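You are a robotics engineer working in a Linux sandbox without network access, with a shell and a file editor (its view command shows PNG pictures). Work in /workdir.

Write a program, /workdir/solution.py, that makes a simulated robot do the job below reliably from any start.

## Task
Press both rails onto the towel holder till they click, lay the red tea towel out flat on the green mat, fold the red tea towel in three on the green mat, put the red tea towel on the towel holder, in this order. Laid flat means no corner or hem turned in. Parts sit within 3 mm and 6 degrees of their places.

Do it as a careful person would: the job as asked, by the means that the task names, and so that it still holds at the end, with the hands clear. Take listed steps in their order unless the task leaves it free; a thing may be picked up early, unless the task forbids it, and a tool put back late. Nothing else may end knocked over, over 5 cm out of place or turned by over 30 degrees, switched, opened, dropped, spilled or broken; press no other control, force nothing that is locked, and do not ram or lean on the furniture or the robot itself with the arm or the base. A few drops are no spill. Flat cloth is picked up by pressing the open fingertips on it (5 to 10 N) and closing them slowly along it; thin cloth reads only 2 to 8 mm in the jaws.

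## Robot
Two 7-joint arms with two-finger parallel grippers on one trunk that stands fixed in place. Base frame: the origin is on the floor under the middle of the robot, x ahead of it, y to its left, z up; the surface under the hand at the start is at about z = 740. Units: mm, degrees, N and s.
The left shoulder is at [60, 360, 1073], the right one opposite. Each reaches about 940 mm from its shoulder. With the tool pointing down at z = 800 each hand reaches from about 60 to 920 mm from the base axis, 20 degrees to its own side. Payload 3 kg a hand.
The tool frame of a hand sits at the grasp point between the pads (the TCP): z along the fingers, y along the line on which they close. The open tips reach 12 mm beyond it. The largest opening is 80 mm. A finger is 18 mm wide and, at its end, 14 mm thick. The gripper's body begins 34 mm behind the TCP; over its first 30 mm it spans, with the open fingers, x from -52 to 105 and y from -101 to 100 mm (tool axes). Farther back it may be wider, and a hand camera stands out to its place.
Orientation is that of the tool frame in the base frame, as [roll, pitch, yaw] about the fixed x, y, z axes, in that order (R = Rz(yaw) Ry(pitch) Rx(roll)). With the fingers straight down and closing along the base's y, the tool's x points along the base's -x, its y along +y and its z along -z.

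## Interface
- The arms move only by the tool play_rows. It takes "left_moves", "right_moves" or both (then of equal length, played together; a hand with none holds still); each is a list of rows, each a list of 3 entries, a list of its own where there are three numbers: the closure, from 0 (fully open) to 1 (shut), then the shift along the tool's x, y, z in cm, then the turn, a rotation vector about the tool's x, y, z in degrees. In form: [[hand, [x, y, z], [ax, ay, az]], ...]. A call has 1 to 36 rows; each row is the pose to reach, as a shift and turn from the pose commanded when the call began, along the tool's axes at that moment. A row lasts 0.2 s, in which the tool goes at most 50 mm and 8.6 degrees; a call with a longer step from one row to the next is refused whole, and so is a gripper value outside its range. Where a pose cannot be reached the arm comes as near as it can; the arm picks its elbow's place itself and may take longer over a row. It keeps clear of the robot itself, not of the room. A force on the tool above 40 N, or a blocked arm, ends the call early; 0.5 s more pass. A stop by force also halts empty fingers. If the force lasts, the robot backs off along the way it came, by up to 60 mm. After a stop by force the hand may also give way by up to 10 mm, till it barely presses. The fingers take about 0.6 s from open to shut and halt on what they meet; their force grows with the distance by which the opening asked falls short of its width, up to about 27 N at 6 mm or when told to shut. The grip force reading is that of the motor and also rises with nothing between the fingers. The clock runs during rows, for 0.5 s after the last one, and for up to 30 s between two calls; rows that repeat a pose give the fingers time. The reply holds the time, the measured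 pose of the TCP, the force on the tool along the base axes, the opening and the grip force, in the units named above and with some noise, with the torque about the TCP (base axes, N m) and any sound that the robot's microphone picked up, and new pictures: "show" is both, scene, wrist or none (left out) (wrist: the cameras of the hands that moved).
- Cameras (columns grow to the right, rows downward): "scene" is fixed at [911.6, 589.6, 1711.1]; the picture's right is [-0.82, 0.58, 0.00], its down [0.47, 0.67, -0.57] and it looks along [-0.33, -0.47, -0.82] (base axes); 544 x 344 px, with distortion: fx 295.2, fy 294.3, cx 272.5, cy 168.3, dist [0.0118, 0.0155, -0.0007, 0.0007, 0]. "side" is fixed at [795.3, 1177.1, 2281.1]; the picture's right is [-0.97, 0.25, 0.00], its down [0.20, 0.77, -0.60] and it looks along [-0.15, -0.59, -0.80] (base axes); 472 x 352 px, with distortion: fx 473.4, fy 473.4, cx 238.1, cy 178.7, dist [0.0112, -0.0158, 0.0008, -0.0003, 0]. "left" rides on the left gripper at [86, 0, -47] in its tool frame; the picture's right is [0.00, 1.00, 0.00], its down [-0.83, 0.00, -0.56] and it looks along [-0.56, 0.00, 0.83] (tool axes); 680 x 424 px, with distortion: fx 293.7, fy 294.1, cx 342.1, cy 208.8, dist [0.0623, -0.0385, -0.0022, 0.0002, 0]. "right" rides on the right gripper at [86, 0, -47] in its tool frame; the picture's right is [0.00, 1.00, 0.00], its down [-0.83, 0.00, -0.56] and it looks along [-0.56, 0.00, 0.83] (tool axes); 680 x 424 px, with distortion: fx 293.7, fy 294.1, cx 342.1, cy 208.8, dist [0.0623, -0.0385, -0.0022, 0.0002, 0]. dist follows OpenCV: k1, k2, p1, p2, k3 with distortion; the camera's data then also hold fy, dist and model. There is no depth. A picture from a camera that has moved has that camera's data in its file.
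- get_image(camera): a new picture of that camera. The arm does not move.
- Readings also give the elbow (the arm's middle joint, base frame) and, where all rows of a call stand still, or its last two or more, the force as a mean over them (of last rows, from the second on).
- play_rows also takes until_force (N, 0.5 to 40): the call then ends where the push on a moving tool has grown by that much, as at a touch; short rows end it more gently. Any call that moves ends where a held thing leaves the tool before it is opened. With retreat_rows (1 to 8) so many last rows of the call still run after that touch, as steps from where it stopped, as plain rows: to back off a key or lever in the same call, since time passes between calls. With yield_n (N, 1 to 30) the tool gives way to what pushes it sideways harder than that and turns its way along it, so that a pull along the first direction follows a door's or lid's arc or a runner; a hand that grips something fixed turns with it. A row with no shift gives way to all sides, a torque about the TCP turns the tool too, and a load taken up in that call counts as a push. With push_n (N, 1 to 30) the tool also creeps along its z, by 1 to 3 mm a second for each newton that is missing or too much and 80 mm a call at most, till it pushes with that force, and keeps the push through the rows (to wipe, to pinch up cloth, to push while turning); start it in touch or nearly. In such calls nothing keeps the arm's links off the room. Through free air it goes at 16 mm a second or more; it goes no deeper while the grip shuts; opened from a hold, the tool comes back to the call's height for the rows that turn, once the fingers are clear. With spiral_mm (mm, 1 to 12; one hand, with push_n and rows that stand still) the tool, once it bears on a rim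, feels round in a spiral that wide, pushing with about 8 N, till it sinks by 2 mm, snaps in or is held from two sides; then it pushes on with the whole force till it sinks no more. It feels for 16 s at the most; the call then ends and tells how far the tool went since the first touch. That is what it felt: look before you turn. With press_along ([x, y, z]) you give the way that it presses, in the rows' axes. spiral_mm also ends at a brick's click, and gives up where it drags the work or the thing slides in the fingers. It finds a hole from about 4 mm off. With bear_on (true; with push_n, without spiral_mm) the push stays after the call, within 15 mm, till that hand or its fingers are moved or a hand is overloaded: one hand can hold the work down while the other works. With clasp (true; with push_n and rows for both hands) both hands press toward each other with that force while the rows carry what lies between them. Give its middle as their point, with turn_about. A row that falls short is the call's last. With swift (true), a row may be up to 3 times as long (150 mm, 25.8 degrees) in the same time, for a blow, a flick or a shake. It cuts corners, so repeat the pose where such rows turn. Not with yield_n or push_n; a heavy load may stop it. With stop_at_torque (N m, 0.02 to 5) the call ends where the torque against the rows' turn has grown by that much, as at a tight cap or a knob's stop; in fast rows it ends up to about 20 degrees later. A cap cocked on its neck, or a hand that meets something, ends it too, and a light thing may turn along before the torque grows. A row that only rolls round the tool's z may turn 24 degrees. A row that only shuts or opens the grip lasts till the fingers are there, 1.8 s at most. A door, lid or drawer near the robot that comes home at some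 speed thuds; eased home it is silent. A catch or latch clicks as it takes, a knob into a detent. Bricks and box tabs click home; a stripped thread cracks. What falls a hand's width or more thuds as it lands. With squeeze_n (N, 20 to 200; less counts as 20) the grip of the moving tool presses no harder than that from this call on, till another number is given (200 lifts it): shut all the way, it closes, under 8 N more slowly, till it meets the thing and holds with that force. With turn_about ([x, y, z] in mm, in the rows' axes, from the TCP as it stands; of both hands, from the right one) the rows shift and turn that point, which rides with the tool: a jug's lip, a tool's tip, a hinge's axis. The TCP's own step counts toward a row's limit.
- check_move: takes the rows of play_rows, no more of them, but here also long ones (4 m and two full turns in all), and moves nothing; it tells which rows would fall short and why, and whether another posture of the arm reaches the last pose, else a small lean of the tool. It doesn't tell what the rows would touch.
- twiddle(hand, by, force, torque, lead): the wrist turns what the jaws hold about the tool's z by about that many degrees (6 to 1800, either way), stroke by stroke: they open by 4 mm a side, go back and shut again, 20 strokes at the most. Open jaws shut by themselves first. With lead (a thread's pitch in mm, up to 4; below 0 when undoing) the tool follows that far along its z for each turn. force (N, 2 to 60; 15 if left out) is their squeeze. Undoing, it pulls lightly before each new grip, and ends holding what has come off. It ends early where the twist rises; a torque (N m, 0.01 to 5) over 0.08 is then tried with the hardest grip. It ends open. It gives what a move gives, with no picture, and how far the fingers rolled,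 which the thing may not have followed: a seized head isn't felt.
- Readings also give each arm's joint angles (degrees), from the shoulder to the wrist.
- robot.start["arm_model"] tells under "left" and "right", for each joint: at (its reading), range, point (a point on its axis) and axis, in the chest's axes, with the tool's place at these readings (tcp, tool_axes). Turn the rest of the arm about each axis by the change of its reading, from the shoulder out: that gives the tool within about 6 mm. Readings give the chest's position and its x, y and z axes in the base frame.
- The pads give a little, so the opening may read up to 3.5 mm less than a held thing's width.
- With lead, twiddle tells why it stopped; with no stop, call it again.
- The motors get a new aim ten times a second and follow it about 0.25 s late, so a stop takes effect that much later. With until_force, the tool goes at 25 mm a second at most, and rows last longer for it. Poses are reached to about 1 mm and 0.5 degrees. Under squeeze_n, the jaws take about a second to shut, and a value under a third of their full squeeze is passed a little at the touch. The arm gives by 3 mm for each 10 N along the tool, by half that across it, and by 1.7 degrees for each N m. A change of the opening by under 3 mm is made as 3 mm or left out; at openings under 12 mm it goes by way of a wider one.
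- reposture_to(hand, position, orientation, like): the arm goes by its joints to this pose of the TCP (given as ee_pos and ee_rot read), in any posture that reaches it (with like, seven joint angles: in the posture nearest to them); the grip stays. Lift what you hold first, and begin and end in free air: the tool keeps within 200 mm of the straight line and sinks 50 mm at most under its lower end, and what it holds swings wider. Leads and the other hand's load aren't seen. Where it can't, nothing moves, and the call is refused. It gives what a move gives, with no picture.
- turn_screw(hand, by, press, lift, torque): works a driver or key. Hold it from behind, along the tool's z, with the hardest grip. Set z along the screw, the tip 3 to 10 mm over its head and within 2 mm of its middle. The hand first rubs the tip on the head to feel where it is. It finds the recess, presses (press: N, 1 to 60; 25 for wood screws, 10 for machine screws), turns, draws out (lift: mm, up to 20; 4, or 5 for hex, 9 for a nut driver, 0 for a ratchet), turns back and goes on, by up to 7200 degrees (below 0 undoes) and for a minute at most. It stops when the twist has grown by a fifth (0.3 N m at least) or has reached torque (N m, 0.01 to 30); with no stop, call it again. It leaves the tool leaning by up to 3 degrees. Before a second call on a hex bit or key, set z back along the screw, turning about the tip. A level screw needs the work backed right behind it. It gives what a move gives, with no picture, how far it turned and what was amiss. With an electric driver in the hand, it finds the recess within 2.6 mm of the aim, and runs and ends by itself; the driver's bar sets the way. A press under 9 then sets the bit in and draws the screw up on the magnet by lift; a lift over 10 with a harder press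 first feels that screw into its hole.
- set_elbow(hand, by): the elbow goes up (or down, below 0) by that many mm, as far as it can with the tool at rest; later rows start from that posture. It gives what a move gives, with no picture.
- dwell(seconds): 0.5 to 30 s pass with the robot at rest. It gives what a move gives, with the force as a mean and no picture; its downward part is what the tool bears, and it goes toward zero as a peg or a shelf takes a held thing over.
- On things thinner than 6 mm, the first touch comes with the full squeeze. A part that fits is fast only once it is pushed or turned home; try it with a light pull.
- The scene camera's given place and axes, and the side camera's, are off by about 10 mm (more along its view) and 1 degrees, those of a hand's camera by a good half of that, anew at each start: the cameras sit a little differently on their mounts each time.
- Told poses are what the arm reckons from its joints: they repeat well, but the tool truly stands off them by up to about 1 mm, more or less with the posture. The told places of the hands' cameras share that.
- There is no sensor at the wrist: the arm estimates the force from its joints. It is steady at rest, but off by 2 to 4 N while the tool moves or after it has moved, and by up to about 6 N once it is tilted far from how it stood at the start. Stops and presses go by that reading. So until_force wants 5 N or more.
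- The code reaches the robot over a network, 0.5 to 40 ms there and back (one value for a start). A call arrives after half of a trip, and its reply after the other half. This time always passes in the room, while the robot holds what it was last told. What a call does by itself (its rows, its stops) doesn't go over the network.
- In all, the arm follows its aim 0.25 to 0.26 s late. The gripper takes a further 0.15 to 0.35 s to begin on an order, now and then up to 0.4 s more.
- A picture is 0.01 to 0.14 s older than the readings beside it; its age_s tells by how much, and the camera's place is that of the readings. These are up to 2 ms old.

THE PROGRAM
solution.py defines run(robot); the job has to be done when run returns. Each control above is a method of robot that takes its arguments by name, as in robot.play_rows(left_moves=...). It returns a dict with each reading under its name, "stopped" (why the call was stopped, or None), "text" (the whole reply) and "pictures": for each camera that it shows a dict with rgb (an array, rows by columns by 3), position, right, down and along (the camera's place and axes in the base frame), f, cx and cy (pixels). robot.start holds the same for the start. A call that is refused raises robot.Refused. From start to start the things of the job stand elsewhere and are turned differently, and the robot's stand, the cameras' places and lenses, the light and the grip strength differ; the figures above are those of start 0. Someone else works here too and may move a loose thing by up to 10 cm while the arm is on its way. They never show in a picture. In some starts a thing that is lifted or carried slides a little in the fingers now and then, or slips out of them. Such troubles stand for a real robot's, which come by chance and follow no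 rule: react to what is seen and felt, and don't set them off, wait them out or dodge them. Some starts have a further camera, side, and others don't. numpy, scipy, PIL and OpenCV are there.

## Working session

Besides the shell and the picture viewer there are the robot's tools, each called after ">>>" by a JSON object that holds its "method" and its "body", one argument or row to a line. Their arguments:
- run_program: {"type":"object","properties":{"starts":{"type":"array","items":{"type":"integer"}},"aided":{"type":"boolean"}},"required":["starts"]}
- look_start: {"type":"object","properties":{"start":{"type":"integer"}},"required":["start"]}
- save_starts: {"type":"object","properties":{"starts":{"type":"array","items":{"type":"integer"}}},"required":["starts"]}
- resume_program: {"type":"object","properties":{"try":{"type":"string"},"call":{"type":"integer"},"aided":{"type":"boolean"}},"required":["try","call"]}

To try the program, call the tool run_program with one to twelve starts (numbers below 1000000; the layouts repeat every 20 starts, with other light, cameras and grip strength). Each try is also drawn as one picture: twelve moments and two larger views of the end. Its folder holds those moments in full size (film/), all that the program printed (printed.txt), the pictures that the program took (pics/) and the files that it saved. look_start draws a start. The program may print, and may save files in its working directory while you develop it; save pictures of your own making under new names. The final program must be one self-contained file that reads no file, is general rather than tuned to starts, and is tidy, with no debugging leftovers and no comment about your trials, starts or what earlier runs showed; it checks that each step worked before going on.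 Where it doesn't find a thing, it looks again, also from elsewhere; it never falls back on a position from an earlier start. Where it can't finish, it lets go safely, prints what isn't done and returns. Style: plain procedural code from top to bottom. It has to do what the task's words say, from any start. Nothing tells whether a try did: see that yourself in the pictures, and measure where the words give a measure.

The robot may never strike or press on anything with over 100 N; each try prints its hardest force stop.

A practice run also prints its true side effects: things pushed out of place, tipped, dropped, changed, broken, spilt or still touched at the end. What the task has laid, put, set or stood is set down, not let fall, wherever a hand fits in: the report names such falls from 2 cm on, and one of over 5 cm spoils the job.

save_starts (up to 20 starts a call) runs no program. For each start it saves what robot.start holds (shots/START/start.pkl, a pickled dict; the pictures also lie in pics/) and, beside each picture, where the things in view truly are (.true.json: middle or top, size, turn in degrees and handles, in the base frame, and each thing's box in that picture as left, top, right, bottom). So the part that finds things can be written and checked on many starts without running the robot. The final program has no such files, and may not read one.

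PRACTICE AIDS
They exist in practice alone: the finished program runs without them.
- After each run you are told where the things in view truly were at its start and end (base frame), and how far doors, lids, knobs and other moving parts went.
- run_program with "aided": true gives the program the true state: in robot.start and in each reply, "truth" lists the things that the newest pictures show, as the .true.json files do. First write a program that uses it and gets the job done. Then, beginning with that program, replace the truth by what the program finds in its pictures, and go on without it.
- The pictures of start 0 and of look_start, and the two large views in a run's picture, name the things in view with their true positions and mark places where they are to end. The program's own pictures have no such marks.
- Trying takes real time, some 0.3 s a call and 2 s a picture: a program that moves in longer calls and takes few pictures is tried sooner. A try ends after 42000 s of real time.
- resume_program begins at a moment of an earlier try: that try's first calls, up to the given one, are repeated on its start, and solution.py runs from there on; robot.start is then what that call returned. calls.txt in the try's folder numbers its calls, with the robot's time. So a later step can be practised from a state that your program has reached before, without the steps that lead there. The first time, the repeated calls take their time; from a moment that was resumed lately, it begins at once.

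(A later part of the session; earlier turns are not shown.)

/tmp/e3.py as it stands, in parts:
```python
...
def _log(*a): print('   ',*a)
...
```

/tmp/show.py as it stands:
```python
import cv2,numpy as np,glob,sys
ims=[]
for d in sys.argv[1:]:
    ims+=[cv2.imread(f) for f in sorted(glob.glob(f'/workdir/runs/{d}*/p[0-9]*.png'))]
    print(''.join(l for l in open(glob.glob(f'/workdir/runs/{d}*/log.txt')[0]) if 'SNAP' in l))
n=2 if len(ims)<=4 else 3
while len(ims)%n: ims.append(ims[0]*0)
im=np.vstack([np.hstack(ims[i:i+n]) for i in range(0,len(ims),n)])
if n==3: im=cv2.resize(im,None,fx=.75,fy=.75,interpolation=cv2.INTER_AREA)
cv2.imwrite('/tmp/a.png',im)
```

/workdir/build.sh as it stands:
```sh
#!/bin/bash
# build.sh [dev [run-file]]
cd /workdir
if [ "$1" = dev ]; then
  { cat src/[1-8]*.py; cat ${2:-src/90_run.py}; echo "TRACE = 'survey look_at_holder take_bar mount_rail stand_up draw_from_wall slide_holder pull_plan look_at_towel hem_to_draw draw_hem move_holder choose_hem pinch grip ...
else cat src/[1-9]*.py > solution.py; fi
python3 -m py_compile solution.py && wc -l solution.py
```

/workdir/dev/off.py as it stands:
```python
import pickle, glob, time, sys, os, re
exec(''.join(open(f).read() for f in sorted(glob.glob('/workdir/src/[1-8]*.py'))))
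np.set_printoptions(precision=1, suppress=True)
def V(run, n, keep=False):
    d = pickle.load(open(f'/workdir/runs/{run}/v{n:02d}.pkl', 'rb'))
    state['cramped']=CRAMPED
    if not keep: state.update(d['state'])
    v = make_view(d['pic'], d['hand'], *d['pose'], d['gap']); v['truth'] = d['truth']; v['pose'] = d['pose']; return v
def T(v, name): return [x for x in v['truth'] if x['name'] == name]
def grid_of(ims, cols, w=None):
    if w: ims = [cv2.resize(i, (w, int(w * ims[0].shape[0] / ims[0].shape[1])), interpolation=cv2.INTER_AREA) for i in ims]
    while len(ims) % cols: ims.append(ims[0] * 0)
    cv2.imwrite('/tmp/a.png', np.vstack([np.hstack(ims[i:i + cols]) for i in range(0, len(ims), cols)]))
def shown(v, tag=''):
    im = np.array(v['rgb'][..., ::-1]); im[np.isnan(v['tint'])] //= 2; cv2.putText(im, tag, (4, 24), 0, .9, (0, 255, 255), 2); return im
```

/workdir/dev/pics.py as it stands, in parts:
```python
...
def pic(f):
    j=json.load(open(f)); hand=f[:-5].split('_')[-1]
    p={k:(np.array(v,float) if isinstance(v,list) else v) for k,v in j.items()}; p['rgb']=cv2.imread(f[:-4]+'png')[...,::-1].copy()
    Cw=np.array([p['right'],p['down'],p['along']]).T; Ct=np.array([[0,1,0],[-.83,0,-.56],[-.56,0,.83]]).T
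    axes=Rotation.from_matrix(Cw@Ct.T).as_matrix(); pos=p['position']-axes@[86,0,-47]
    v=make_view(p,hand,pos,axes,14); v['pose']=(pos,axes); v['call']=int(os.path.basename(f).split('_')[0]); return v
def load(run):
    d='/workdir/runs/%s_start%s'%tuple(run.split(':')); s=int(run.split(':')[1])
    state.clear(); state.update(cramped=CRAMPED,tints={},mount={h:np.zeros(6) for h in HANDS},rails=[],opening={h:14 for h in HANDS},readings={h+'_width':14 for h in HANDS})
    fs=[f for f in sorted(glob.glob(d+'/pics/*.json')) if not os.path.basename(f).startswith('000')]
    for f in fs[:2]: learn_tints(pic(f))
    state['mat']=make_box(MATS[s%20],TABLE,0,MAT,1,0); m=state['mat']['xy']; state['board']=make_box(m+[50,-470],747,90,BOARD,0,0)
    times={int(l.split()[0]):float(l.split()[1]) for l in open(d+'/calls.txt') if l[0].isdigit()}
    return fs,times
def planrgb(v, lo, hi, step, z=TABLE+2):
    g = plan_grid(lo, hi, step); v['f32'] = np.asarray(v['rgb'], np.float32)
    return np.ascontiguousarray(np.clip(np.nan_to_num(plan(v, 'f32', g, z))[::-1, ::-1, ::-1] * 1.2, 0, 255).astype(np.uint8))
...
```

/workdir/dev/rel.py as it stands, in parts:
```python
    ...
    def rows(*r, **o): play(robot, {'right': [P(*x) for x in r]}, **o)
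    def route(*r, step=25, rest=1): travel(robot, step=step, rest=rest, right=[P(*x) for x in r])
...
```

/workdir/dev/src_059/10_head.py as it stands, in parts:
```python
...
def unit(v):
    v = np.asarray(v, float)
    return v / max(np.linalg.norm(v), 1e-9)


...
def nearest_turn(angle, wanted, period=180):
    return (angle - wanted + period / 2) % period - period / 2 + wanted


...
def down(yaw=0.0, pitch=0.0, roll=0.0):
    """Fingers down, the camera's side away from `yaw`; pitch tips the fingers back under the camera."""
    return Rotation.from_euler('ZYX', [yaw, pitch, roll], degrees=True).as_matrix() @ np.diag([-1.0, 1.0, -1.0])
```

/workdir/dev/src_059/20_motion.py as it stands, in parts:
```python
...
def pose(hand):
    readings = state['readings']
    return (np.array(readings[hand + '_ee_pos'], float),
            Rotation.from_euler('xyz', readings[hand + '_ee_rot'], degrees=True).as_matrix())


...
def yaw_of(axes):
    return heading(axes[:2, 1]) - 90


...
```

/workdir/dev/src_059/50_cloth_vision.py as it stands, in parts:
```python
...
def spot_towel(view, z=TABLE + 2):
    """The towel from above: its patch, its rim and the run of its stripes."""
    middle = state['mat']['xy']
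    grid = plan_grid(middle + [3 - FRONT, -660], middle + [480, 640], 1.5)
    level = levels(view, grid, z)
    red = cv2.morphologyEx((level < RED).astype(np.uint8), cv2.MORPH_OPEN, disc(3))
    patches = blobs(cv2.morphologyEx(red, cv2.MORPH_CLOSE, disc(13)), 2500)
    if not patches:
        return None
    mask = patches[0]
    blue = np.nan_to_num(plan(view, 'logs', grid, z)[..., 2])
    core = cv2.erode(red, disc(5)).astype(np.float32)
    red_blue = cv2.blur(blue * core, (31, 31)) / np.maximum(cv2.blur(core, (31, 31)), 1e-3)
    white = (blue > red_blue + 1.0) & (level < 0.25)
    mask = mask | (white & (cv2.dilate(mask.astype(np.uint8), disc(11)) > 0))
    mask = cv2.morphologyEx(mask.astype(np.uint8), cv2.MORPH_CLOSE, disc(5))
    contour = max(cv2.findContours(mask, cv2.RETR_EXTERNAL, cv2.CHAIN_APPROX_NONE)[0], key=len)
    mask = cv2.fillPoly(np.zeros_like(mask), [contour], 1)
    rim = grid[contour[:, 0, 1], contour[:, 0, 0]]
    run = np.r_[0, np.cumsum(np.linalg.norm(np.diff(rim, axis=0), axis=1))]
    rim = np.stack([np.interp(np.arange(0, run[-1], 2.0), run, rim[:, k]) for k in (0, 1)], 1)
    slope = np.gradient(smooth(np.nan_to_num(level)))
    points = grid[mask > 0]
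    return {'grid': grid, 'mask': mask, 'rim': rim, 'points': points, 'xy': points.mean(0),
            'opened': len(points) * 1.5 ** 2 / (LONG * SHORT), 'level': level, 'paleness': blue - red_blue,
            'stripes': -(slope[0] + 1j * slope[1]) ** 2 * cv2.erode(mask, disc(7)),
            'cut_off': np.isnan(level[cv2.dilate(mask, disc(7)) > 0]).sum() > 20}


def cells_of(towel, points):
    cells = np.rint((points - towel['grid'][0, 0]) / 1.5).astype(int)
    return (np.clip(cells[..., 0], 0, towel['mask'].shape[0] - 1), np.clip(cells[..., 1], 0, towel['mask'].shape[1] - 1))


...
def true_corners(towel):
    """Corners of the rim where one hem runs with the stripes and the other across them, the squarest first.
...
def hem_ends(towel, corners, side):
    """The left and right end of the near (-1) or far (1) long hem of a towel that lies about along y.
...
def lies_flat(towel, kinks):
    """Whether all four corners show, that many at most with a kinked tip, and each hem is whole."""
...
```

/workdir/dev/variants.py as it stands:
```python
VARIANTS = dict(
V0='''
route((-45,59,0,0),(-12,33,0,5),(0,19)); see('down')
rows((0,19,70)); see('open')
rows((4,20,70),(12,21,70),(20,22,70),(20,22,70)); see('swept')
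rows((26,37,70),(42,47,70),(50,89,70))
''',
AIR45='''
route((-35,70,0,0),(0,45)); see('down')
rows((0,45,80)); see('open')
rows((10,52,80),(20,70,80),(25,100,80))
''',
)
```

View /tmp/a.png

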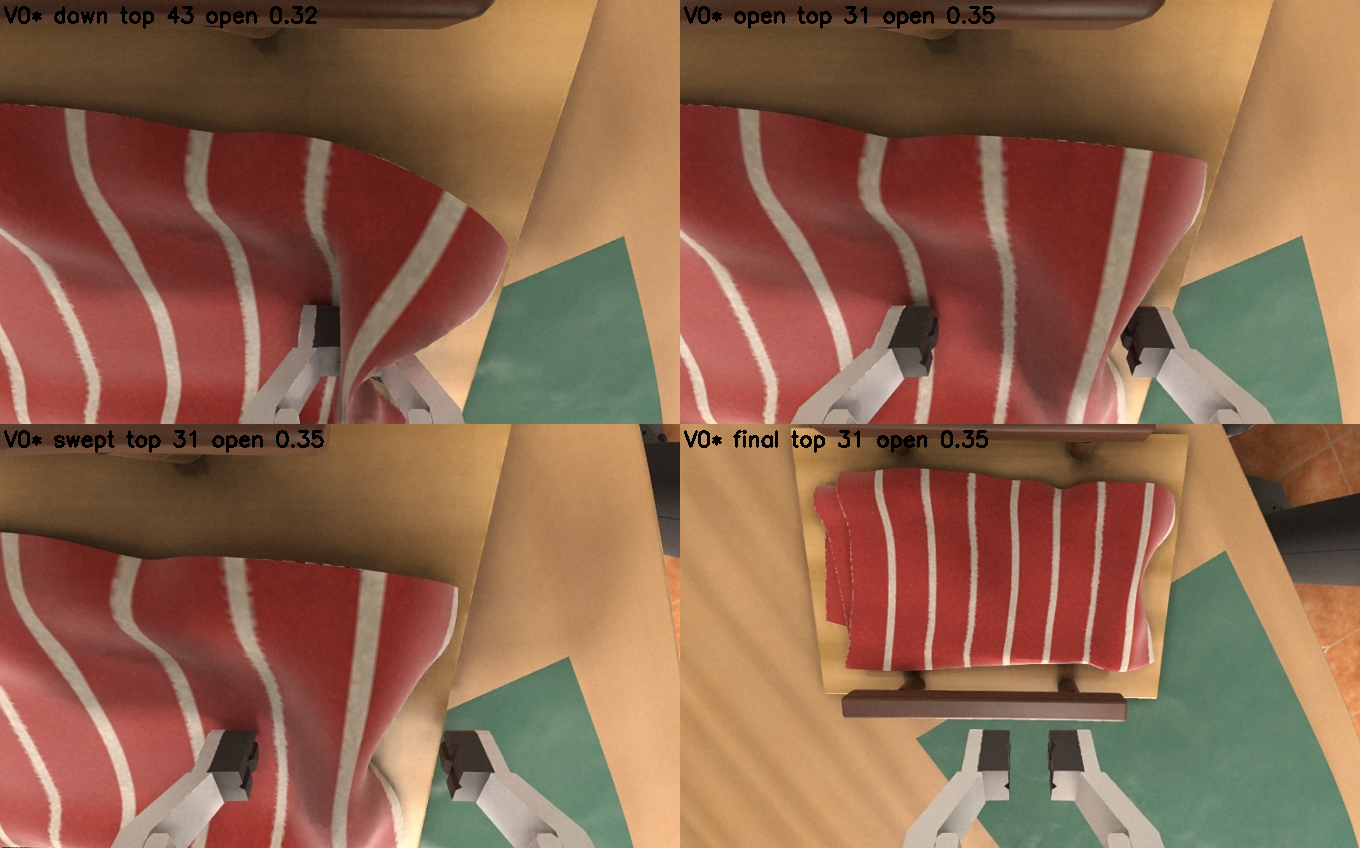

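```bash
cd /workdir; python3 - <<'E'
s=open('dev/variants.py').read().rstrip().rstrip(')')
s+="""SW24='''
route((-45,59,0,0),(-12,33,0,5),(0,19)); see('down')
rows((0,19,70),(6,22,70),(16,23,70),(28,24,70),(40,24,70)); see('mid')
rows((52,24,70),(64,24,70),(76,25,70)); see('swept')
rows((80,40,70),(80,85,70))
''',
)
"""
open('dev/variants.py','w').write(s)
E
python3 dev/rel.py 'SW24*'
```

```text
1656 solution.py
```

>>> {"method": "resume_program", "body": {
  "try": "059_start167",
  "call": 124,
  "aided": true
}}

```text
start 167: the program ran to its end; ended at 287 s after 11 calls; force stops 0; side effects: none; picture: runs/062_start167/film.png
truly, at the start (base frame, mm): towel holder middle [583.0, -304.0, 754.0], turned 60.0 degrees; side rail middle [601.0, -273.0, 778.0], turned 60.0 degrees; side rail middle [565.0, -335.0, 778.0], turned 60.0 degrees; red tea towel middle [558.0, 433.0, 764.0], its own corners [[584.0, 412.0, 741.0], [638.0, 341.0, 762.0], [479.0, 461.0, 772.0], [617.0, 555.0, 743.0]], 20% lying open; green mat top [570.0, 45.0, 740.0], turned -90.0 degrees; towel holder top [583.0, -304.0, 754.0], turned 60.0 degrees
truly, at the end (base frame, mm): towel holder middle [585.0, -302.0, 754.0], turned 57.0 degrees; side rail middle [640.0, -219.0, 778.0], turned 57.0 degrees; side rail middle [530.0, -386.0, 778.0], turned 57.0 degrees; red tea towel middle [557.0, -281.0, 760.0], its own corners [[494.0, -166.0, 755.0], [706.0, -332.0, 756.0], [615.0, -411.0, 766.0], [413.0, -258.0, 743.0]], 36% lying open; green mat top [570.0, 45.0, 740.0], turned -90.0 degrees; towel holder top [585.0, -302.0, 754.0], turned 57.0 degrees
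```

```bash
cd /workdir; python3 /tmp/show.py 062
```

```text
 281.5   28 SNAP SW24* down top 43 0.32 [[-144, -39, 2], [-112, 77, 11], [125, -62, 1], [140, 32, 17]] w 4.5
 283.1   36 SNAP SW24* mid top 30 0.35 [[-144, -39, 2], [-112, 77, 11], [128, -68, 1], [150, 61, 1]] w 69.6
 284.3   43 SNAP SW24* swept top 27 0.35 [[-118, -41, 2], [-85, 75, 12], [150, -64, 1], [170, 60, -4]] w 69.6
 287.0   50 SNAP SW24* final top 26 0.36 [[-118, -41, 2], [-85, 75, 12], [150, -64, 1], [168, 57, -11]] w 14.3
```

View /tmp/a.png

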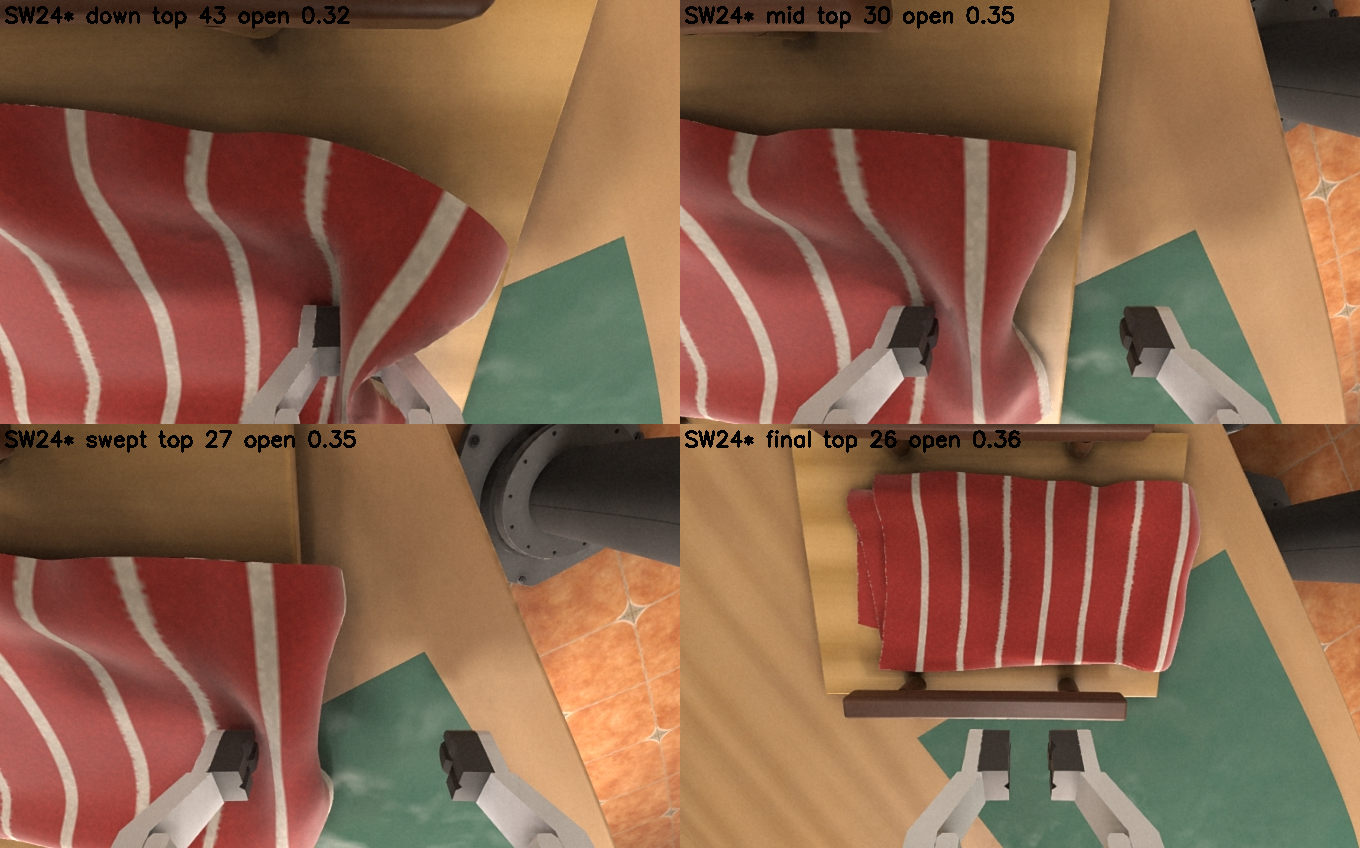

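```bash
cd /workdir; python3 dev/rel.py 'AIR45*'
```

```text
1656 solution.py
```

>>> {"method": "resume_program", "body": {
  "try": "059_start167",
  "call": 124,
  "aided": true
}}

```text
start 167: the program ran to its end; ended at 285 s after 9 calls; force stops 0; side effects: none; picture: runs/063_start167/film.png
truly, at the start (base frame, mm): towel holder middle [583.0, -304.0, 754.0], turned 60.0 degrees; side rail middle [601.0, -273.0, 778.0], turned 60.0 degrees; side rail middle [565.0, -335.0, 778.0], turned 60.0 degrees; red tea towel middle [558.0, 433.0, 764.0], its own corners [[584.0, 412.0, 741.0], [638.0, 341.0, 762.0], [479.0, 461.0, 772.0], [617.0, 555.0, 743.0]], 20% lying open; green mat top [570.0, 45.0, 740.0], turned -90.0 degrees; towel holder top [583.0, -304.0, 754.0], turned 60.0 degrees
truly, at the end (base frame, mm): towel holder middle [585.0, -302.0, 754.0], turned 57.0 degrees; side rail middle [640.0, -219.0, 778.0], turned 57.0 degrees; side rail middle [530.0, -386.0, 778.0], turned 57.0 degrees; red tea towel middle [572.0, -294.0, 760.0], its own corners [[507.0, -172.0, 755.0], [720.0, -345.0, 755.0], [635.0, -426.0, 762.0], [431.0, -283.0, 760.0]], 36% lying open; green mat top [570.0, 45.0, 740.0], turned -90.0 degrees; towel holder top [585.0, -302.0, 754.0], turned 57.0 degrees
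```

```bash
cd /workdir; python3 /tmp/show.py 063
```

```text
 281.3   24 SNAP AIR45* down top 69 0.32 [[-137, -37, 1], [-108, 76, 9], [124, -60, 26], [140, 32, 45]] w 4.5
 282.6   30 SNAP AIR45* open top 33 0.36 [[-137, -37, 1], [-109, 77, 8], [136, -67, 1], [140, 68, 6]] w 80.1
 285.3   33 SNAP AIR45* final top 33 0.36 [[-137, -37, 1], [-109, 77, 8], [136, -67, 1], [140, 68, 6]] w 13.6
```

View /tmp/a.png

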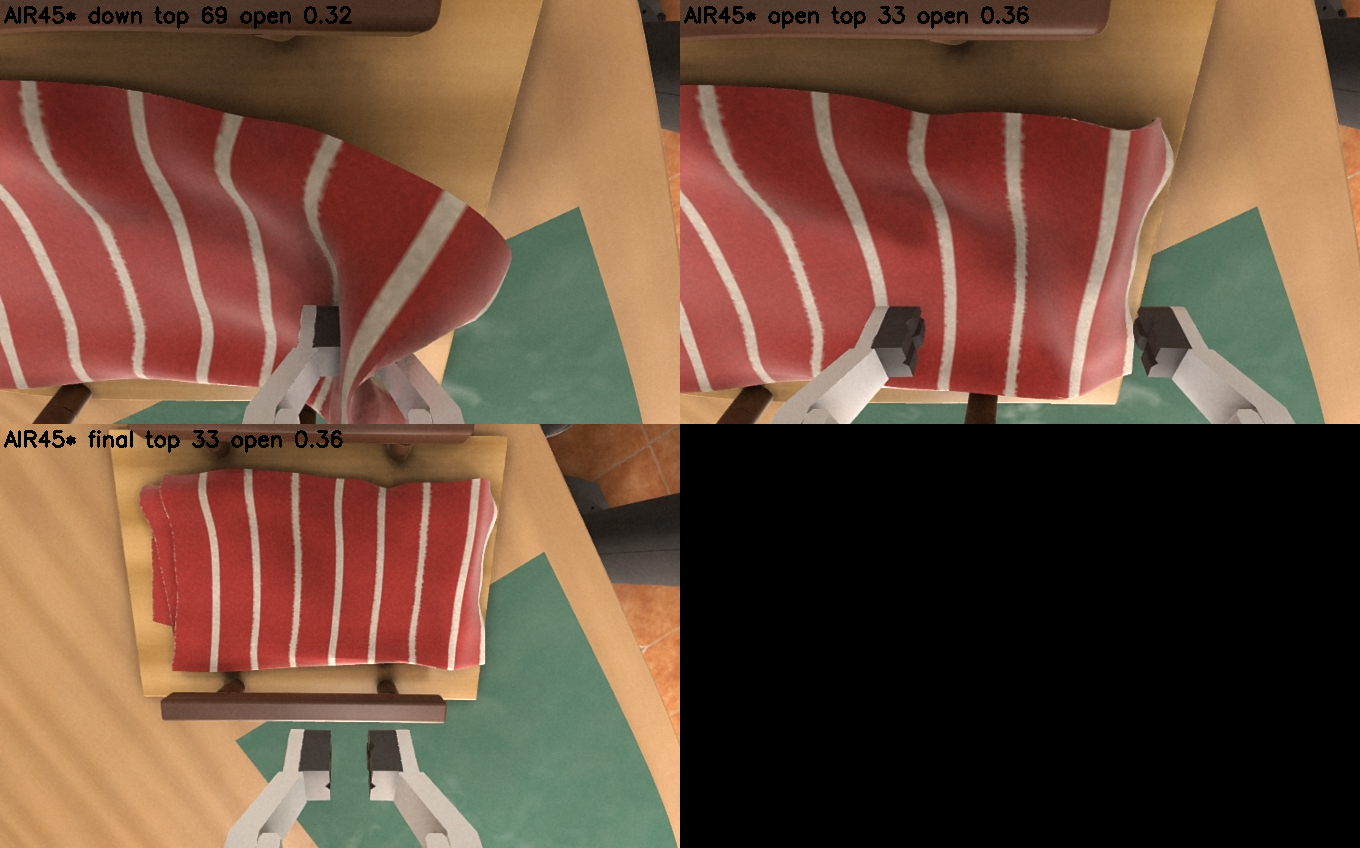

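```bash
cd /workdir; python3 - <<'E'
s=open('dev/variants.py').read().rstrip().rstrip(')')
s+="""ROLL='''
route((-35,70,0,0,-15),(0,42,0,0,-30)); see('down')
_log('axis', pose('right')[1][:2,2] @ onward)
rows((0,42,60,0,-30)); see('open')
rows((15,42,60,0,-30),(30,42,60,0,-30),(45,42,60,0,-30),(60,45,60,0,-30)); see('away')
rows((65,70,60,0,-25),(65,100,60,0,-20))
''',
COMB='''
route((-35,70,0,0),(0,45))
rows((0,45,80)); see('open')
rows((-20,60,40),(-20,60,4),(-12,35,4),(-12,22,4),(-12,17,4),(-12,17,4)); see('set')
rows((-6,17,16),(0,17,28),(6,17,40),(12,17,52),(18,17,64),(24,17,76),(24,17,76)); see('combed')
rows((24,30,76),(24,70,76))
''',
)
"""
open('dev/variants.py','w').write(s)
E
python3 - <<'E'
import numpy as np
exec(open('/workdir/src/10_head.py').read())
a=down(0,0,30); print(a[:,2])
E
```

```text
[ 0.         0.5       -0.8660254]
```

```bash
cd /workdir; python3 dev/rel.py 'ROLL*'
```

```text
1670 solution.py
```

>>> {"method": "resume_program", "body": {
  "try": "059_start167",
  "call": 124,
  "aided": true
}}

```text
start 167: the program ran to its end; ended at 287 s after 11 calls; force stops 0; side effects: none; picture: runs/064_start167/film.png
truly, at the start (base frame, mm): towel holder middle [583.0, -304.0, 754.0], turned 60.0 degrees; side rail middle [601.0, -273.0, 778.0], turned 60.0 degrees; side rail middle [565.0, -335.0, 778.0], turned 60.0 degrees; red tea towel middle [558.0, 433.0, 764.0], its own corners [[584.0, 412.0, 741.0], [638.0, 341.0, 762.0], [479.0, 461.0, 772.0], [617.0, 555.0, 743.0]], 20% lying open; green mat top [570.0, 45.0, 740.0], turned -90.0 degrees; towel holder top [583.0, -304.0, 754.0], turned 60.0 degrees
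truly, at the end (base frame, mm): towel holder middle [585.0, -302.0, 754.0], turned 57.0 degrees; side rail middle [640.0, -219.0, 778.0], turned 57.0 degrees; side rail middle [530.0, -386.0, 778.0], turned 57.0 degrees; red tea towel middle [580.0, -294.0, 760.0], its own corners [[514.0, -173.0, 755.0], [728.0, -347.0, 755.0], [639.0, -426.0, 764.0], [429.0, -269.0, 755.0]], 35% lying open; green mat top [570.0, 45.0, 740.0], turned -90.0 degrees; towel holder top [585.0, -302.0, 754.0], turned 57.0 degrees
```

```bash
cd /workdir; python3 dev/rel.py 'COMB*'
```

```text
1670 solution.py
```

>>> {"method": "resume_program", "body": {
  "try": "059_start167",
  "call": 124,
  "aided": true
}}

```text
start 167: the program ran to its end; ended at 290 s after 12 calls; force stops 0; side effects: none; picture: runs/065_start167/film.png
truly, at the start (base frame, mm): towel holder middle [583.0, -304.0, 754.0], turned 60.0 degrees; side rail middle [601.0, -273.0, 778.0], turned 60.0 degrees; side rail middle [565.0, -335.0, 778.0], turned 60.0 degrees; red tea towel middle [558.0, 433.0, 764.0], its own corners [[584.0, 412.0, 741.0], [638.0, 341.0, 762.0], [479.0, 461.0, 772.0], [617.0, 555.0, 743.0]], 20% lying open; green mat top [570.0, 45.0, 740.0], turned -90.0 degrees; towel holder top [583.0, -304.0, 754.0], turned 60.0 degrees
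truly, at the end (base frame, mm): towel holder middle [585.0, -302.0, 754.0], turned 57.0 degrees; side rail middle [640.0, -219.0, 778.0], turned 57.0 degrees; side rail middle [530.0, -386.0, 778.0], turned 57.0 degrees; red tea towel middle [525.0, -262.0, 758.0], its own corners [[460.0, -144.0, 741.0], [675.0, -311.0, 756.0], [588.0, -393.0, 765.0], [381.0, -252.0, 741.0]], 36% lying open; green mat top [570.0, 45.0, 740.0], turned -90.0 degrees; towel holder top [585.0, -302.0, 754.0], turned 57.0 degrees
```

```bash
cd /workdir; python3 /tmp/show.py 064 065
```

```text
 281.4   26 SNAP ROLL* down top 61 0.33 [[-144, -40, 1], [-113, 75, 10], [118, -57, 18], [137, 30, 18]] w 4.5
 282.7   32 SNAP ROLL* open top 38 0.35 [[-144, -40, 1], [-113, 75, 10], [129, -69, 1], [146, 48, 4]] w 59.5
 284.1   36 SNAP ROLL* away top 32 0.35 [[-144, -40, 1], [-113, 75, 10], [130, -70, 1], [149, 57, 1]] w 59.5
 286.9   38 SNAP ROLL* final top 32 0.35 [[-144, -40, 1], [-113, 75, 10], [130, -70, 1], [149, 57, 1]] w 14.0

 282.5   25 SNAP COMB* open top 32 0.36 [[-137, -37, 2], [-109, 77, 8], [137, -66, 1], [140, 67, 7]] w 79.4
 284.9   29 SNAP COMB* set top 31 0.36 [[-137, -37, 2], [-109, 77, 8], [137, -67, 1], [151, 63, 14]] w 3.1
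 286.9   38 SNAP COMB* combed top 20 0.36 [[-80, -41, 2], [-52, 75, 11], [191, -65, -11], [198, 69, -13]] w 75.6
 290.5   44 SNAP COMB* final top 20 0.36 [[-80, -41, 2], [-52, 75, 11], [191, -64, -13], [198, 69, -13]] w 14.3
```

View /tmp/a.png

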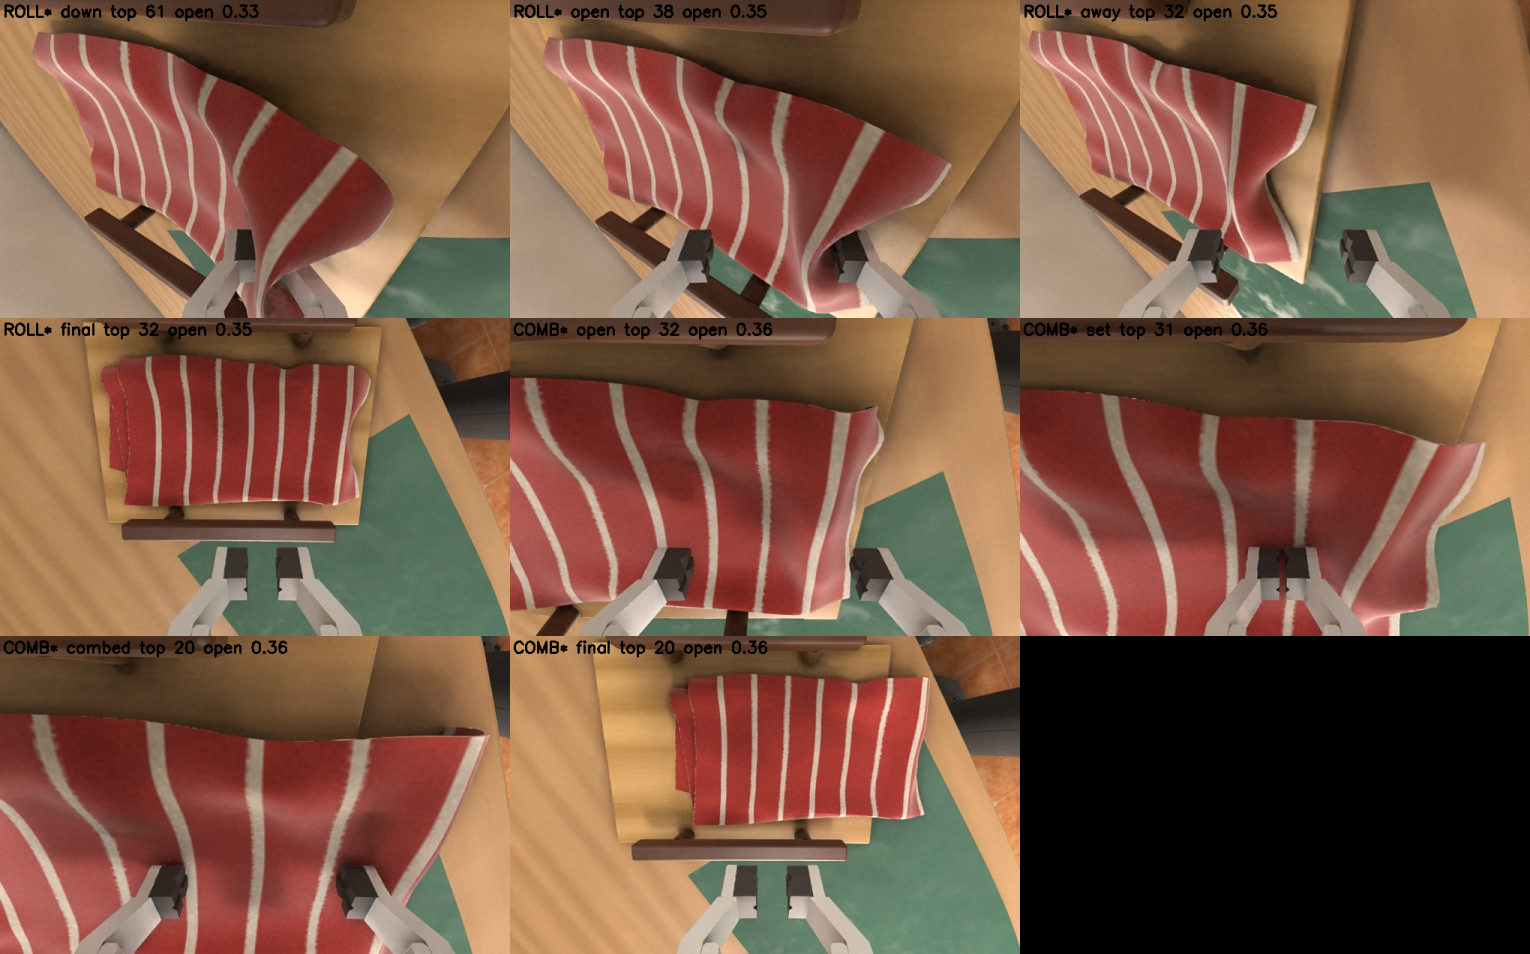

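```bash
cd /workdir; ./build.sh; cat dev/fl.py; cat /tmp/f.py; cat dev/plans.py; ls dev
```

```text
1596 solution.py
exec(open('/workdir/dev/pics.py').read().split("if __name__")[0])
ims=[]
for run in sys.argv[1:]:
    fs,times=load(run); last=None
    for f in fs:
        if not f.endswith('left.json'): continue
        w=pic(f)
        if not(abs(nearest_turn(yaw_of(w['pose'][1]),0,360))<8 and w['call']>25 and w['position'][2]>1100): continue
        u=spot_towel(w)
        if last and u and last[1] and last[1]['opened']>0.88 and u['opened']<0.5 and lies_flat(last[1],4):
            v,t=last; cs=true_corners(t); ends=hem_ends(t,cs,-1)+hem_ends(t,cs,1)
            m=t['xy']; im=planrgb(v,m-[165,250],m+[165,250],1.0)[:328,:498].copy()
            ch=fold_pinches(t); b=outline_box(u)
            cv2.putText(im,'%s %d %.2f %s B%d'%(run,v['call'],t['opened'],[int(e['misfit']) for e in ends],b[2]),(3,14),0,.5,(0,0,0),2); ims.append(im)
            print(run,v['call'],m.round().tolist(),[[(h[0],s[0].round().astype(int).tolist()) for h,s in c.items()] for c in ch],'->',b[0].round().tolist(),round(b[1]),round(b[2]),flush=True)
        last=(w,u)
grid_of(ims,4)
exec(open('/workdir/dev/pics.py').read().split("if __name__")[0])
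ims=[]
for run in sys.argv[1:]:
    fs,times=load(run); last=None
    for f in fs:
        if not f.endswith('left.json'): continue
        w=pic(f)
        if not(abs(nearest_turn(yaw_of(w['pose'][1]),0,360))<8 and w['call']>25 and w['position'][2]>1100): continue
        u=spot_towel(w)
        if last and u and last['opened']>0.88 and u['opened']<0.42:
            m=state['mat']['xy']; c=m+[np.clip(520-m[0],-70,50),80]; hem=c[0]+75
            im=planrgb(w,c-[120,165],c+[140,165],0.9)[:286,:364].copy(); b=outline_box(u)
            for d,col in ((0,(255,0,0)),(150,(0,255,255))): y=int((c[0]+140-(hem-d))/0.9); cv2.line(im,(0,y),(25,y),col,2); cv2.line(im,(340,y),(364,y),col,2)
            cv2.putText(im,'%s %d B%d far%+d near%+d'%(run,w['call'],b[2],u['rim'][:,0].max()-hem,u['rim'][:,0].min()-hem),(3,14),0,.5,(0,0,0),2); ims.append(im)
        last=u
grid_of(ims,5)
import json,glob,numpy as np,itertools,sys
sys.path.insert(0,'.')
import solution as S
from solution import *
for n in range(20):
    T={}
    for f in glob.glob('shots/%d/pics/*.true.json'%n):
        for t in json.load(open(f))['things']:
            if 'top' in t: T[t['name']]=t
    if 'towel holder' not in T or 'green mat' not in T: continue
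    mat=T['green mat']; b=T['towel holder']
    state.clear(); state.update(mat=make_box(mat['top'][:2],740,mat['yaw']+90,MAT,1,0), board=make_box(b['top'][:2],747,b['yaw']+90,BOARD,0,0))
    state['home']=state['board']['xy'].copy()
    m=state['mat']['xy']; c=m+[np.clip(520-m[0],-70,50)+17,80]
    state['board']['xy']=clear_place()
    short=max(state['home'][1]+holder_reach()[1]+20-(c[1]-140),0)
    state['board']['xy']=state['home']+short*unit(state['board']['xy']-state['home'])
    B=state['board']
    state['rails']=[dict(xy=B['xy']+s*100*way(B['yaw']+90),yaw=B['yaw']) for s in (1,-1)]
    pts=plan_grid(c-[77,140],c+[77,140],1.5).reshape(-1,2)
    towel=dict(points=pts,rim=pts,xy=c)
    grip,outward,yaw,onward,last=carry_plan(towel)
    end=B['xy']+145*onward; begin=B['xy']-200*onward
    print(n,m,'board',B['xy'].round(),round(B['yaw']),'short %d'%short,'| grip',grip.round(),'yaw %d'%yaw,'strain %d %d'%(yaw-easy_yaw('right',grip),last-easy_yaw('right',end)),'spare',[int(spare_reach('right',at(xy,z),down(0))) for xy,z in ((grip,760),(grip,850),(begin,1019),(end,774))],'rails',over_rails(grip,yaw)[0],
      '| right end over rails',[bool(over_rails(c-[0,109],y)[0]) for y in (0,180)])
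    for dxy in ((0,0),(20,12),(-20,-12)):
        ax=pitched('right',at(grip+dxy,757),yaw)[1]; print('      pitch %.0f'%np.degrees(np.arccos(-ax[2,2])),'spare %d'%spare_reach('right',at(grip+dxy,757),ax),end='')
    print()
a=down(30,10,-2.5); b=down(30,10)@Rotation.from_euler('x',2.5,degrees=True).as_matrix(); print(abs(a-b).max())
after.py
allv.py
base.py
body_carry.py
body_carry_across.py
body_carry_along.py
body_catch.py
body_film.py
body_lay.py
body_plough1.py
body_press.py
body_pull.py
body_push_carry.py
body_rub.py
body_seat.py
cam.py
carry_view.py
cells.py
choose.py
close.py
corpus.py
edit.py
exp_lay.py
exp_stats.py
fake.py
fin.py
fl.py
hard.py
hooks.py
landed.py
layouts.py
lays.py
lays2.py
laystats.py
mk.py
mont.py
mont2.py
neat.py
off.py
peeks.py
persist.py
pics.py
plans.py
rej.py
rel.py
rough.py
short.sh
solution_057.py
spans.py
src_013
src_020
src_044
src_045
src_050
src_054
src_055
src_056
src_059
stack.py
story.py
strip.py
towels.py
variants.py
```

```bash
cd /workdir; cat dev/pics.py | head -60; cat > /tmp/n.py <<'E'
exec(open('/workdir/dev/pics.py').read().split("if __name__")[0])
import pickle
out=[]
for run in sys.argv[1:]:
    fs,times=load(run)
    for f in fs:
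        if not f.endswith('left.json'): continue
        w=pic(f)
        if not(abs(nearest_turn(yaw_of(w['pose'][1]),0,360))<8 and w['call']>25 and w['position'][2]>1100): continue
        t=spot_towel(w)
        if not t or t['opened']<0.88 or not lies_flat(t,4): continue
        cs=true_corners(t); E=[hem_ends(t,cs,s) for s in (-1,1)]
        pale=[];bows=[]
        for a,b in E:
            L=np.linalg.norm(a['xy']-b['xy']); al=unit(b['xy']-a['xy']); inw=unit(a['inward']-(a['inward']@al)*al)
            r=t['rim']-a['xy']; u,v=r@al,r@inw
            ok=(v<80)&(u>20)&(u<L-20); bows.append((int(v[ok].max()),int(v[ok].min())))
            ps=[]
            for s in np.linspace(0.2,0.8,7):
                edge=t['rim'][np.argmin(np.linalg.norm(t['rim']-a['xy']-s*L*al,axis=1))]
                band=edge+np.arange(9,21)[:,None,None]*inw+np.arange(-9,10,3)[:,None]*al
                ps.append(t['paleness'][cells_of(t,band)].mean(1).max())
            pale.append(round(float(max(ps)),2))
        m=t['xy']; im=planrgb(w,m-[165,250],m+[165,250],1.0)[:328,:498].copy()
        print(run,w['call'],'%.2f'%t['opened'],bows,pale,flush=True)
        cv2.putText(im,'%s %d %.2f %s %s'%(run,w['call'],t['opened'],[b[0] for b in bows],pale),(3,14),0,.5,(0,0,0),2)
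        out.append((max(pale),max(b[0] for b in bows),im))
pickle.dump(out,open('/tmp/flats.pkl','wb'))
E
timeout 560 python3 /tmp/n.py $(for i in $(seq 160 171); do echo 059:$i; done) $(for i in $(seq 148 159); do echo 057:$i; done)
```

```text
# pics.py run:start first count cols step : plan views of the program's own towel pictures
exec(open('/workdir/dev/off.py').read())
import json
MATS={0:(470,-5),1:(620,45),2:(570,-55),3:(470,45),4:(470,-105),5:(520,-55),6:(620,-105),7:(570,45),8:(620,-105),9:(470,-105),10:(520,-55),11:(470,-105),12:(470,45),13:(520,-5),14:(620,-105),15:(470,-5),16:(470,-105),17:(470,-105),18:(420,-55),19:(570,-55)}
def pic(f):
    j=json.load(open(f)); hand=f[:-5].split('_')[-1]
    p={k:(np.array(v,float) if isinstance(v,list) else v) for k,v in j.items()}; p['rgb']=cv2.imread(f[:-4]+'png')[...,::-1].copy()
    Cw=np.array([p['right'],p['down'],p['along']]).T; Ct=np.array([[0,1,0],[-.83,0,-.56],[-.56,0,.83]]).T
    axes=Rotation.from_matrix(Cw@Ct.T).as_matrix(); pos=p['position']-axes@[86,0,-47]
    v=make_view(p,hand,pos,axes,14); v['pose']=(pos,axes); v['call']=int(os.path.basename(f).split('_')[0]); return v
def load(run):
    d='/workdir/runs/%s_start%s'%tuple(run.split(':')); s=int(run.split(':')[1])
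    state.clear(); state.update(cramped=CRAMPED,tints={},mount={h:np.zeros(6) for h in HANDS},rails=[],opening={h:14 for h in HANDS},readings={h+'_width':14 for h in HANDS})
    fs=[f for f in sorted(glob.glob(d+'/pics/*.json')) if not os.path.basename(f).startswith('000')]
    for f in fs[:2]: learn_tints(pic(f))
    state['mat']=make_box(MATS[s%20],TABLE,0,MAT,1,0); m=state['mat']['xy']; state['board']=make_box(m+[50,-470],747,90,BOARD,0,0)
    times={int(l.split()[0]):float(l.split()[1]) for l in open(d+'/calls.txt') if l[0].isdigit()}
    return fs,times
def planrgb(v, lo, hi, step, z=TABLE+2):
    g = plan_grid(lo, hi, step); v['f32'] = np.asarray(v['rgb'], np.float32)
    return np.ascontiguousarray(np.clip(np.nan_to_num(plan(v, 'f32', g, z))[::-1, ::-1, ::-1] * 1.2, 0, 255).astype(np.uint8))
def towel_pics(run):
    fs,times=load(run); out=[]
    for f in fs:
        v=pic(f)
        if abs(nearest_turn(yaw_of(v['pose'][1]),0,360))<8 and v['call']>25 and v['position'][2]>1100: out.append(v)
    keep=[v for v,w in zip(out,out[1:]+[None]) if w is None or w['call']-v['call']>3]
    return keep,times
def decide(t):
    if lies_flat(t,0): return 'flat',{}
    d=hem_to_draw(t,work_place(),0); c=choose_hem(t,0)
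    return ('D' if d else '')+((('L' if c[1]==LONG else 'S')+'%+d'%c[2]) if c else 'O'), (c[0] if c else {})
if __name__=='__main__':
    A=sys.argv[1:]; vs,times=towel_pics(A[0]); step=float(A[4]); m=state['mat']['xy']; lo,hi=np.array([330,m[1]-330]),np.array([860,m[1]+500]); ims=[]; print(len(vs))
    px=lambda p:(int((hi[1]-p[1])/step),int((hi[0]-p[0])/step))
    for v in vs[int(A[1]):int(A[1])+int(A[2])]:
        im=planrgb(v,lo,hi,step); t=spot_towel(v); tag=''
        if t and v['hand']=='left':
            tag,spots=decide(t)
            for h,(xy,yaw) in spots.items(): cv2.line(im,px(xy-30*way(yaw+90)),px(xy+30*way(yaw+90)),(255,80,0) if h=='left' else (0,255,255),2)
        cv2.putText(im,'%d%s %.2f %s'%(v['call'],v['hand'][0],t['opened'] if t else 0,tag),(3,14),0,.5,(0,0,0),2); ims.append(im)
    grid_of(ims,int(A[3]))
059:160 176 0.93 [(2, -8), (4, -2)] [0.04, 0.05]
059:160 187 0.94 [(1, -5), (4, 0)] [0.03, 0.04]
059:161 177 1.00 [(3, -1), (0, -7)] [0.02, 0.02]
059:161 228 1.03 [(0, -2), (-1, -8)] [0.02, 0.02]
059:162 146 0.97 [(0, -1), (0, -6)] [0.05, 0.06]
059:163 183 0.92 [(3, -2), (0, -5)] [0.02, 0.06]
059:164 168 0.93 [(3, -7), (5, 0)] [0.03, 0.04]
059:164 174 0.94 [(0, -6), (3, -2)] [0.02, 0.04]
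059:164 184 0.94 [(0, -6), (4, 0)] [0.02, 0.01]
059:165 157 0.99 [(0, -4), (6, -4)] [0.04, 0.15]
059:165 167 1.00 [(0, -3), (5, -3)] [0.02, 0.06]
059:166 126 0.94 [(4, 0), (4, -14)] [0.04, 0.12]
059:166 133 0.97 [(5, 0), (6, -6)] [0.02, 0.09]
059:167 126 0.97 [(3, 0), (2, -11)] [0.03, 0.1]
059:169 155 0.92 [(1, -1), (5, -8)] [0.03, 0.15]
059:169 177 0.94 [(0, -9), (8, -4)] [0.02, 0.19]
059:169 187 0.96 [(0, -4), (2, -2)] [0.03, 0.13]
059:169 360 0.95 [(10, -2), (0, -9)] [0.11, 0.02]
059:169 401 0.91 [(28, 0), (0, -5)] [1.11, 0.01]
059:169 410 0.93 [(25, 0), (0, -6)] [1.16, 0.0]
059:169 591 0.93 [(5, 0), (5, -9)] [0.01, -0.0]
059:169 600 0.96 [(8, 0), (1, -7)] [0.02, 0.07]
059:170 126 0.92 [(5, -5), (0, -5)] [0.05, 0.04]
059:170 134 0.93 [(9, -4), (1, -4)] [0.05, 0.04]
059:170 246 0.92 [(6, -1), (1, -7)] [0.02, 0.07]
059:171 259 0.91 [(3, -7), (8, -6)] [0.01, 0.08]
059:171 358 0.92 [(0, -6), (5, -1)] [0.01, 0.08]
059:171 558 0.92 [(1, -3), (7, -4)] [0.02, 0.1]
059:171 574 0.93 [(0, -3), (0, -11)] [0.02, 0.07]
059:171 670 0.92 [(6, -1), (0, -8)] [0.05, 0.04]
059:171 677 0.93 [(7, 0), (0, -5)] [0.05, 0.03]
059:171 727 0.92 [(6, 0), (0, -6)] [0.05, 0.02]
059:171 770 0.91 [(5, 0), (0, -8)] [0.06, 0.11]
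059:171 777 0.93 [(6, -3), (0, -7)] [0.07, 0.06]
059:171 786 0.93 [(4, 0), (0, -6)] [0.04, 0.0]
059:171 880 0.93 [(0, -8), (1, -4)] [0.02, 0.08]
059:171 889 0.94 [(0, -6), (1, -3)] [0.01, 0.04]
057:148 110 0.94 [(1, -2), (1, -15)] [0.02, 0.06]
057:148 322 0.96 [(0, -10), (2, -1)] [0.01, 0.01]
057:148 329 0.96 [(0, -11), (2, -3)] [0.01, 0.01]
057:148 335 0.96 [(1, -13), (2, -3)] [0.01, 0.01]
057:149 214 0.91 [(6, -1), (0, -6)] [0.03, 0.02]
057:150 359 0.92 [(7, 0), (5, -11)] [0.03, 0.03]
057:150 367 0.93 [(9, -3), (2, -6)] [0.03, 0.02]Traceback (most recent call last):
  File "/tmp/n.py", line 5, in <module>
    fs,times=load(run)
             ~~~~^^^^^
  File "<string>", line 17, in load
FileNotFoundError: [Errno 2] No such file or directory: '/workdir/runs/057_start151/calls.txt'
```

```bash
cd /workdir; timeout 560 python3 /tmp/f.py $(for i in $(seq 160 171); do echo 059:$i; done)
```

```text
(no output)
```

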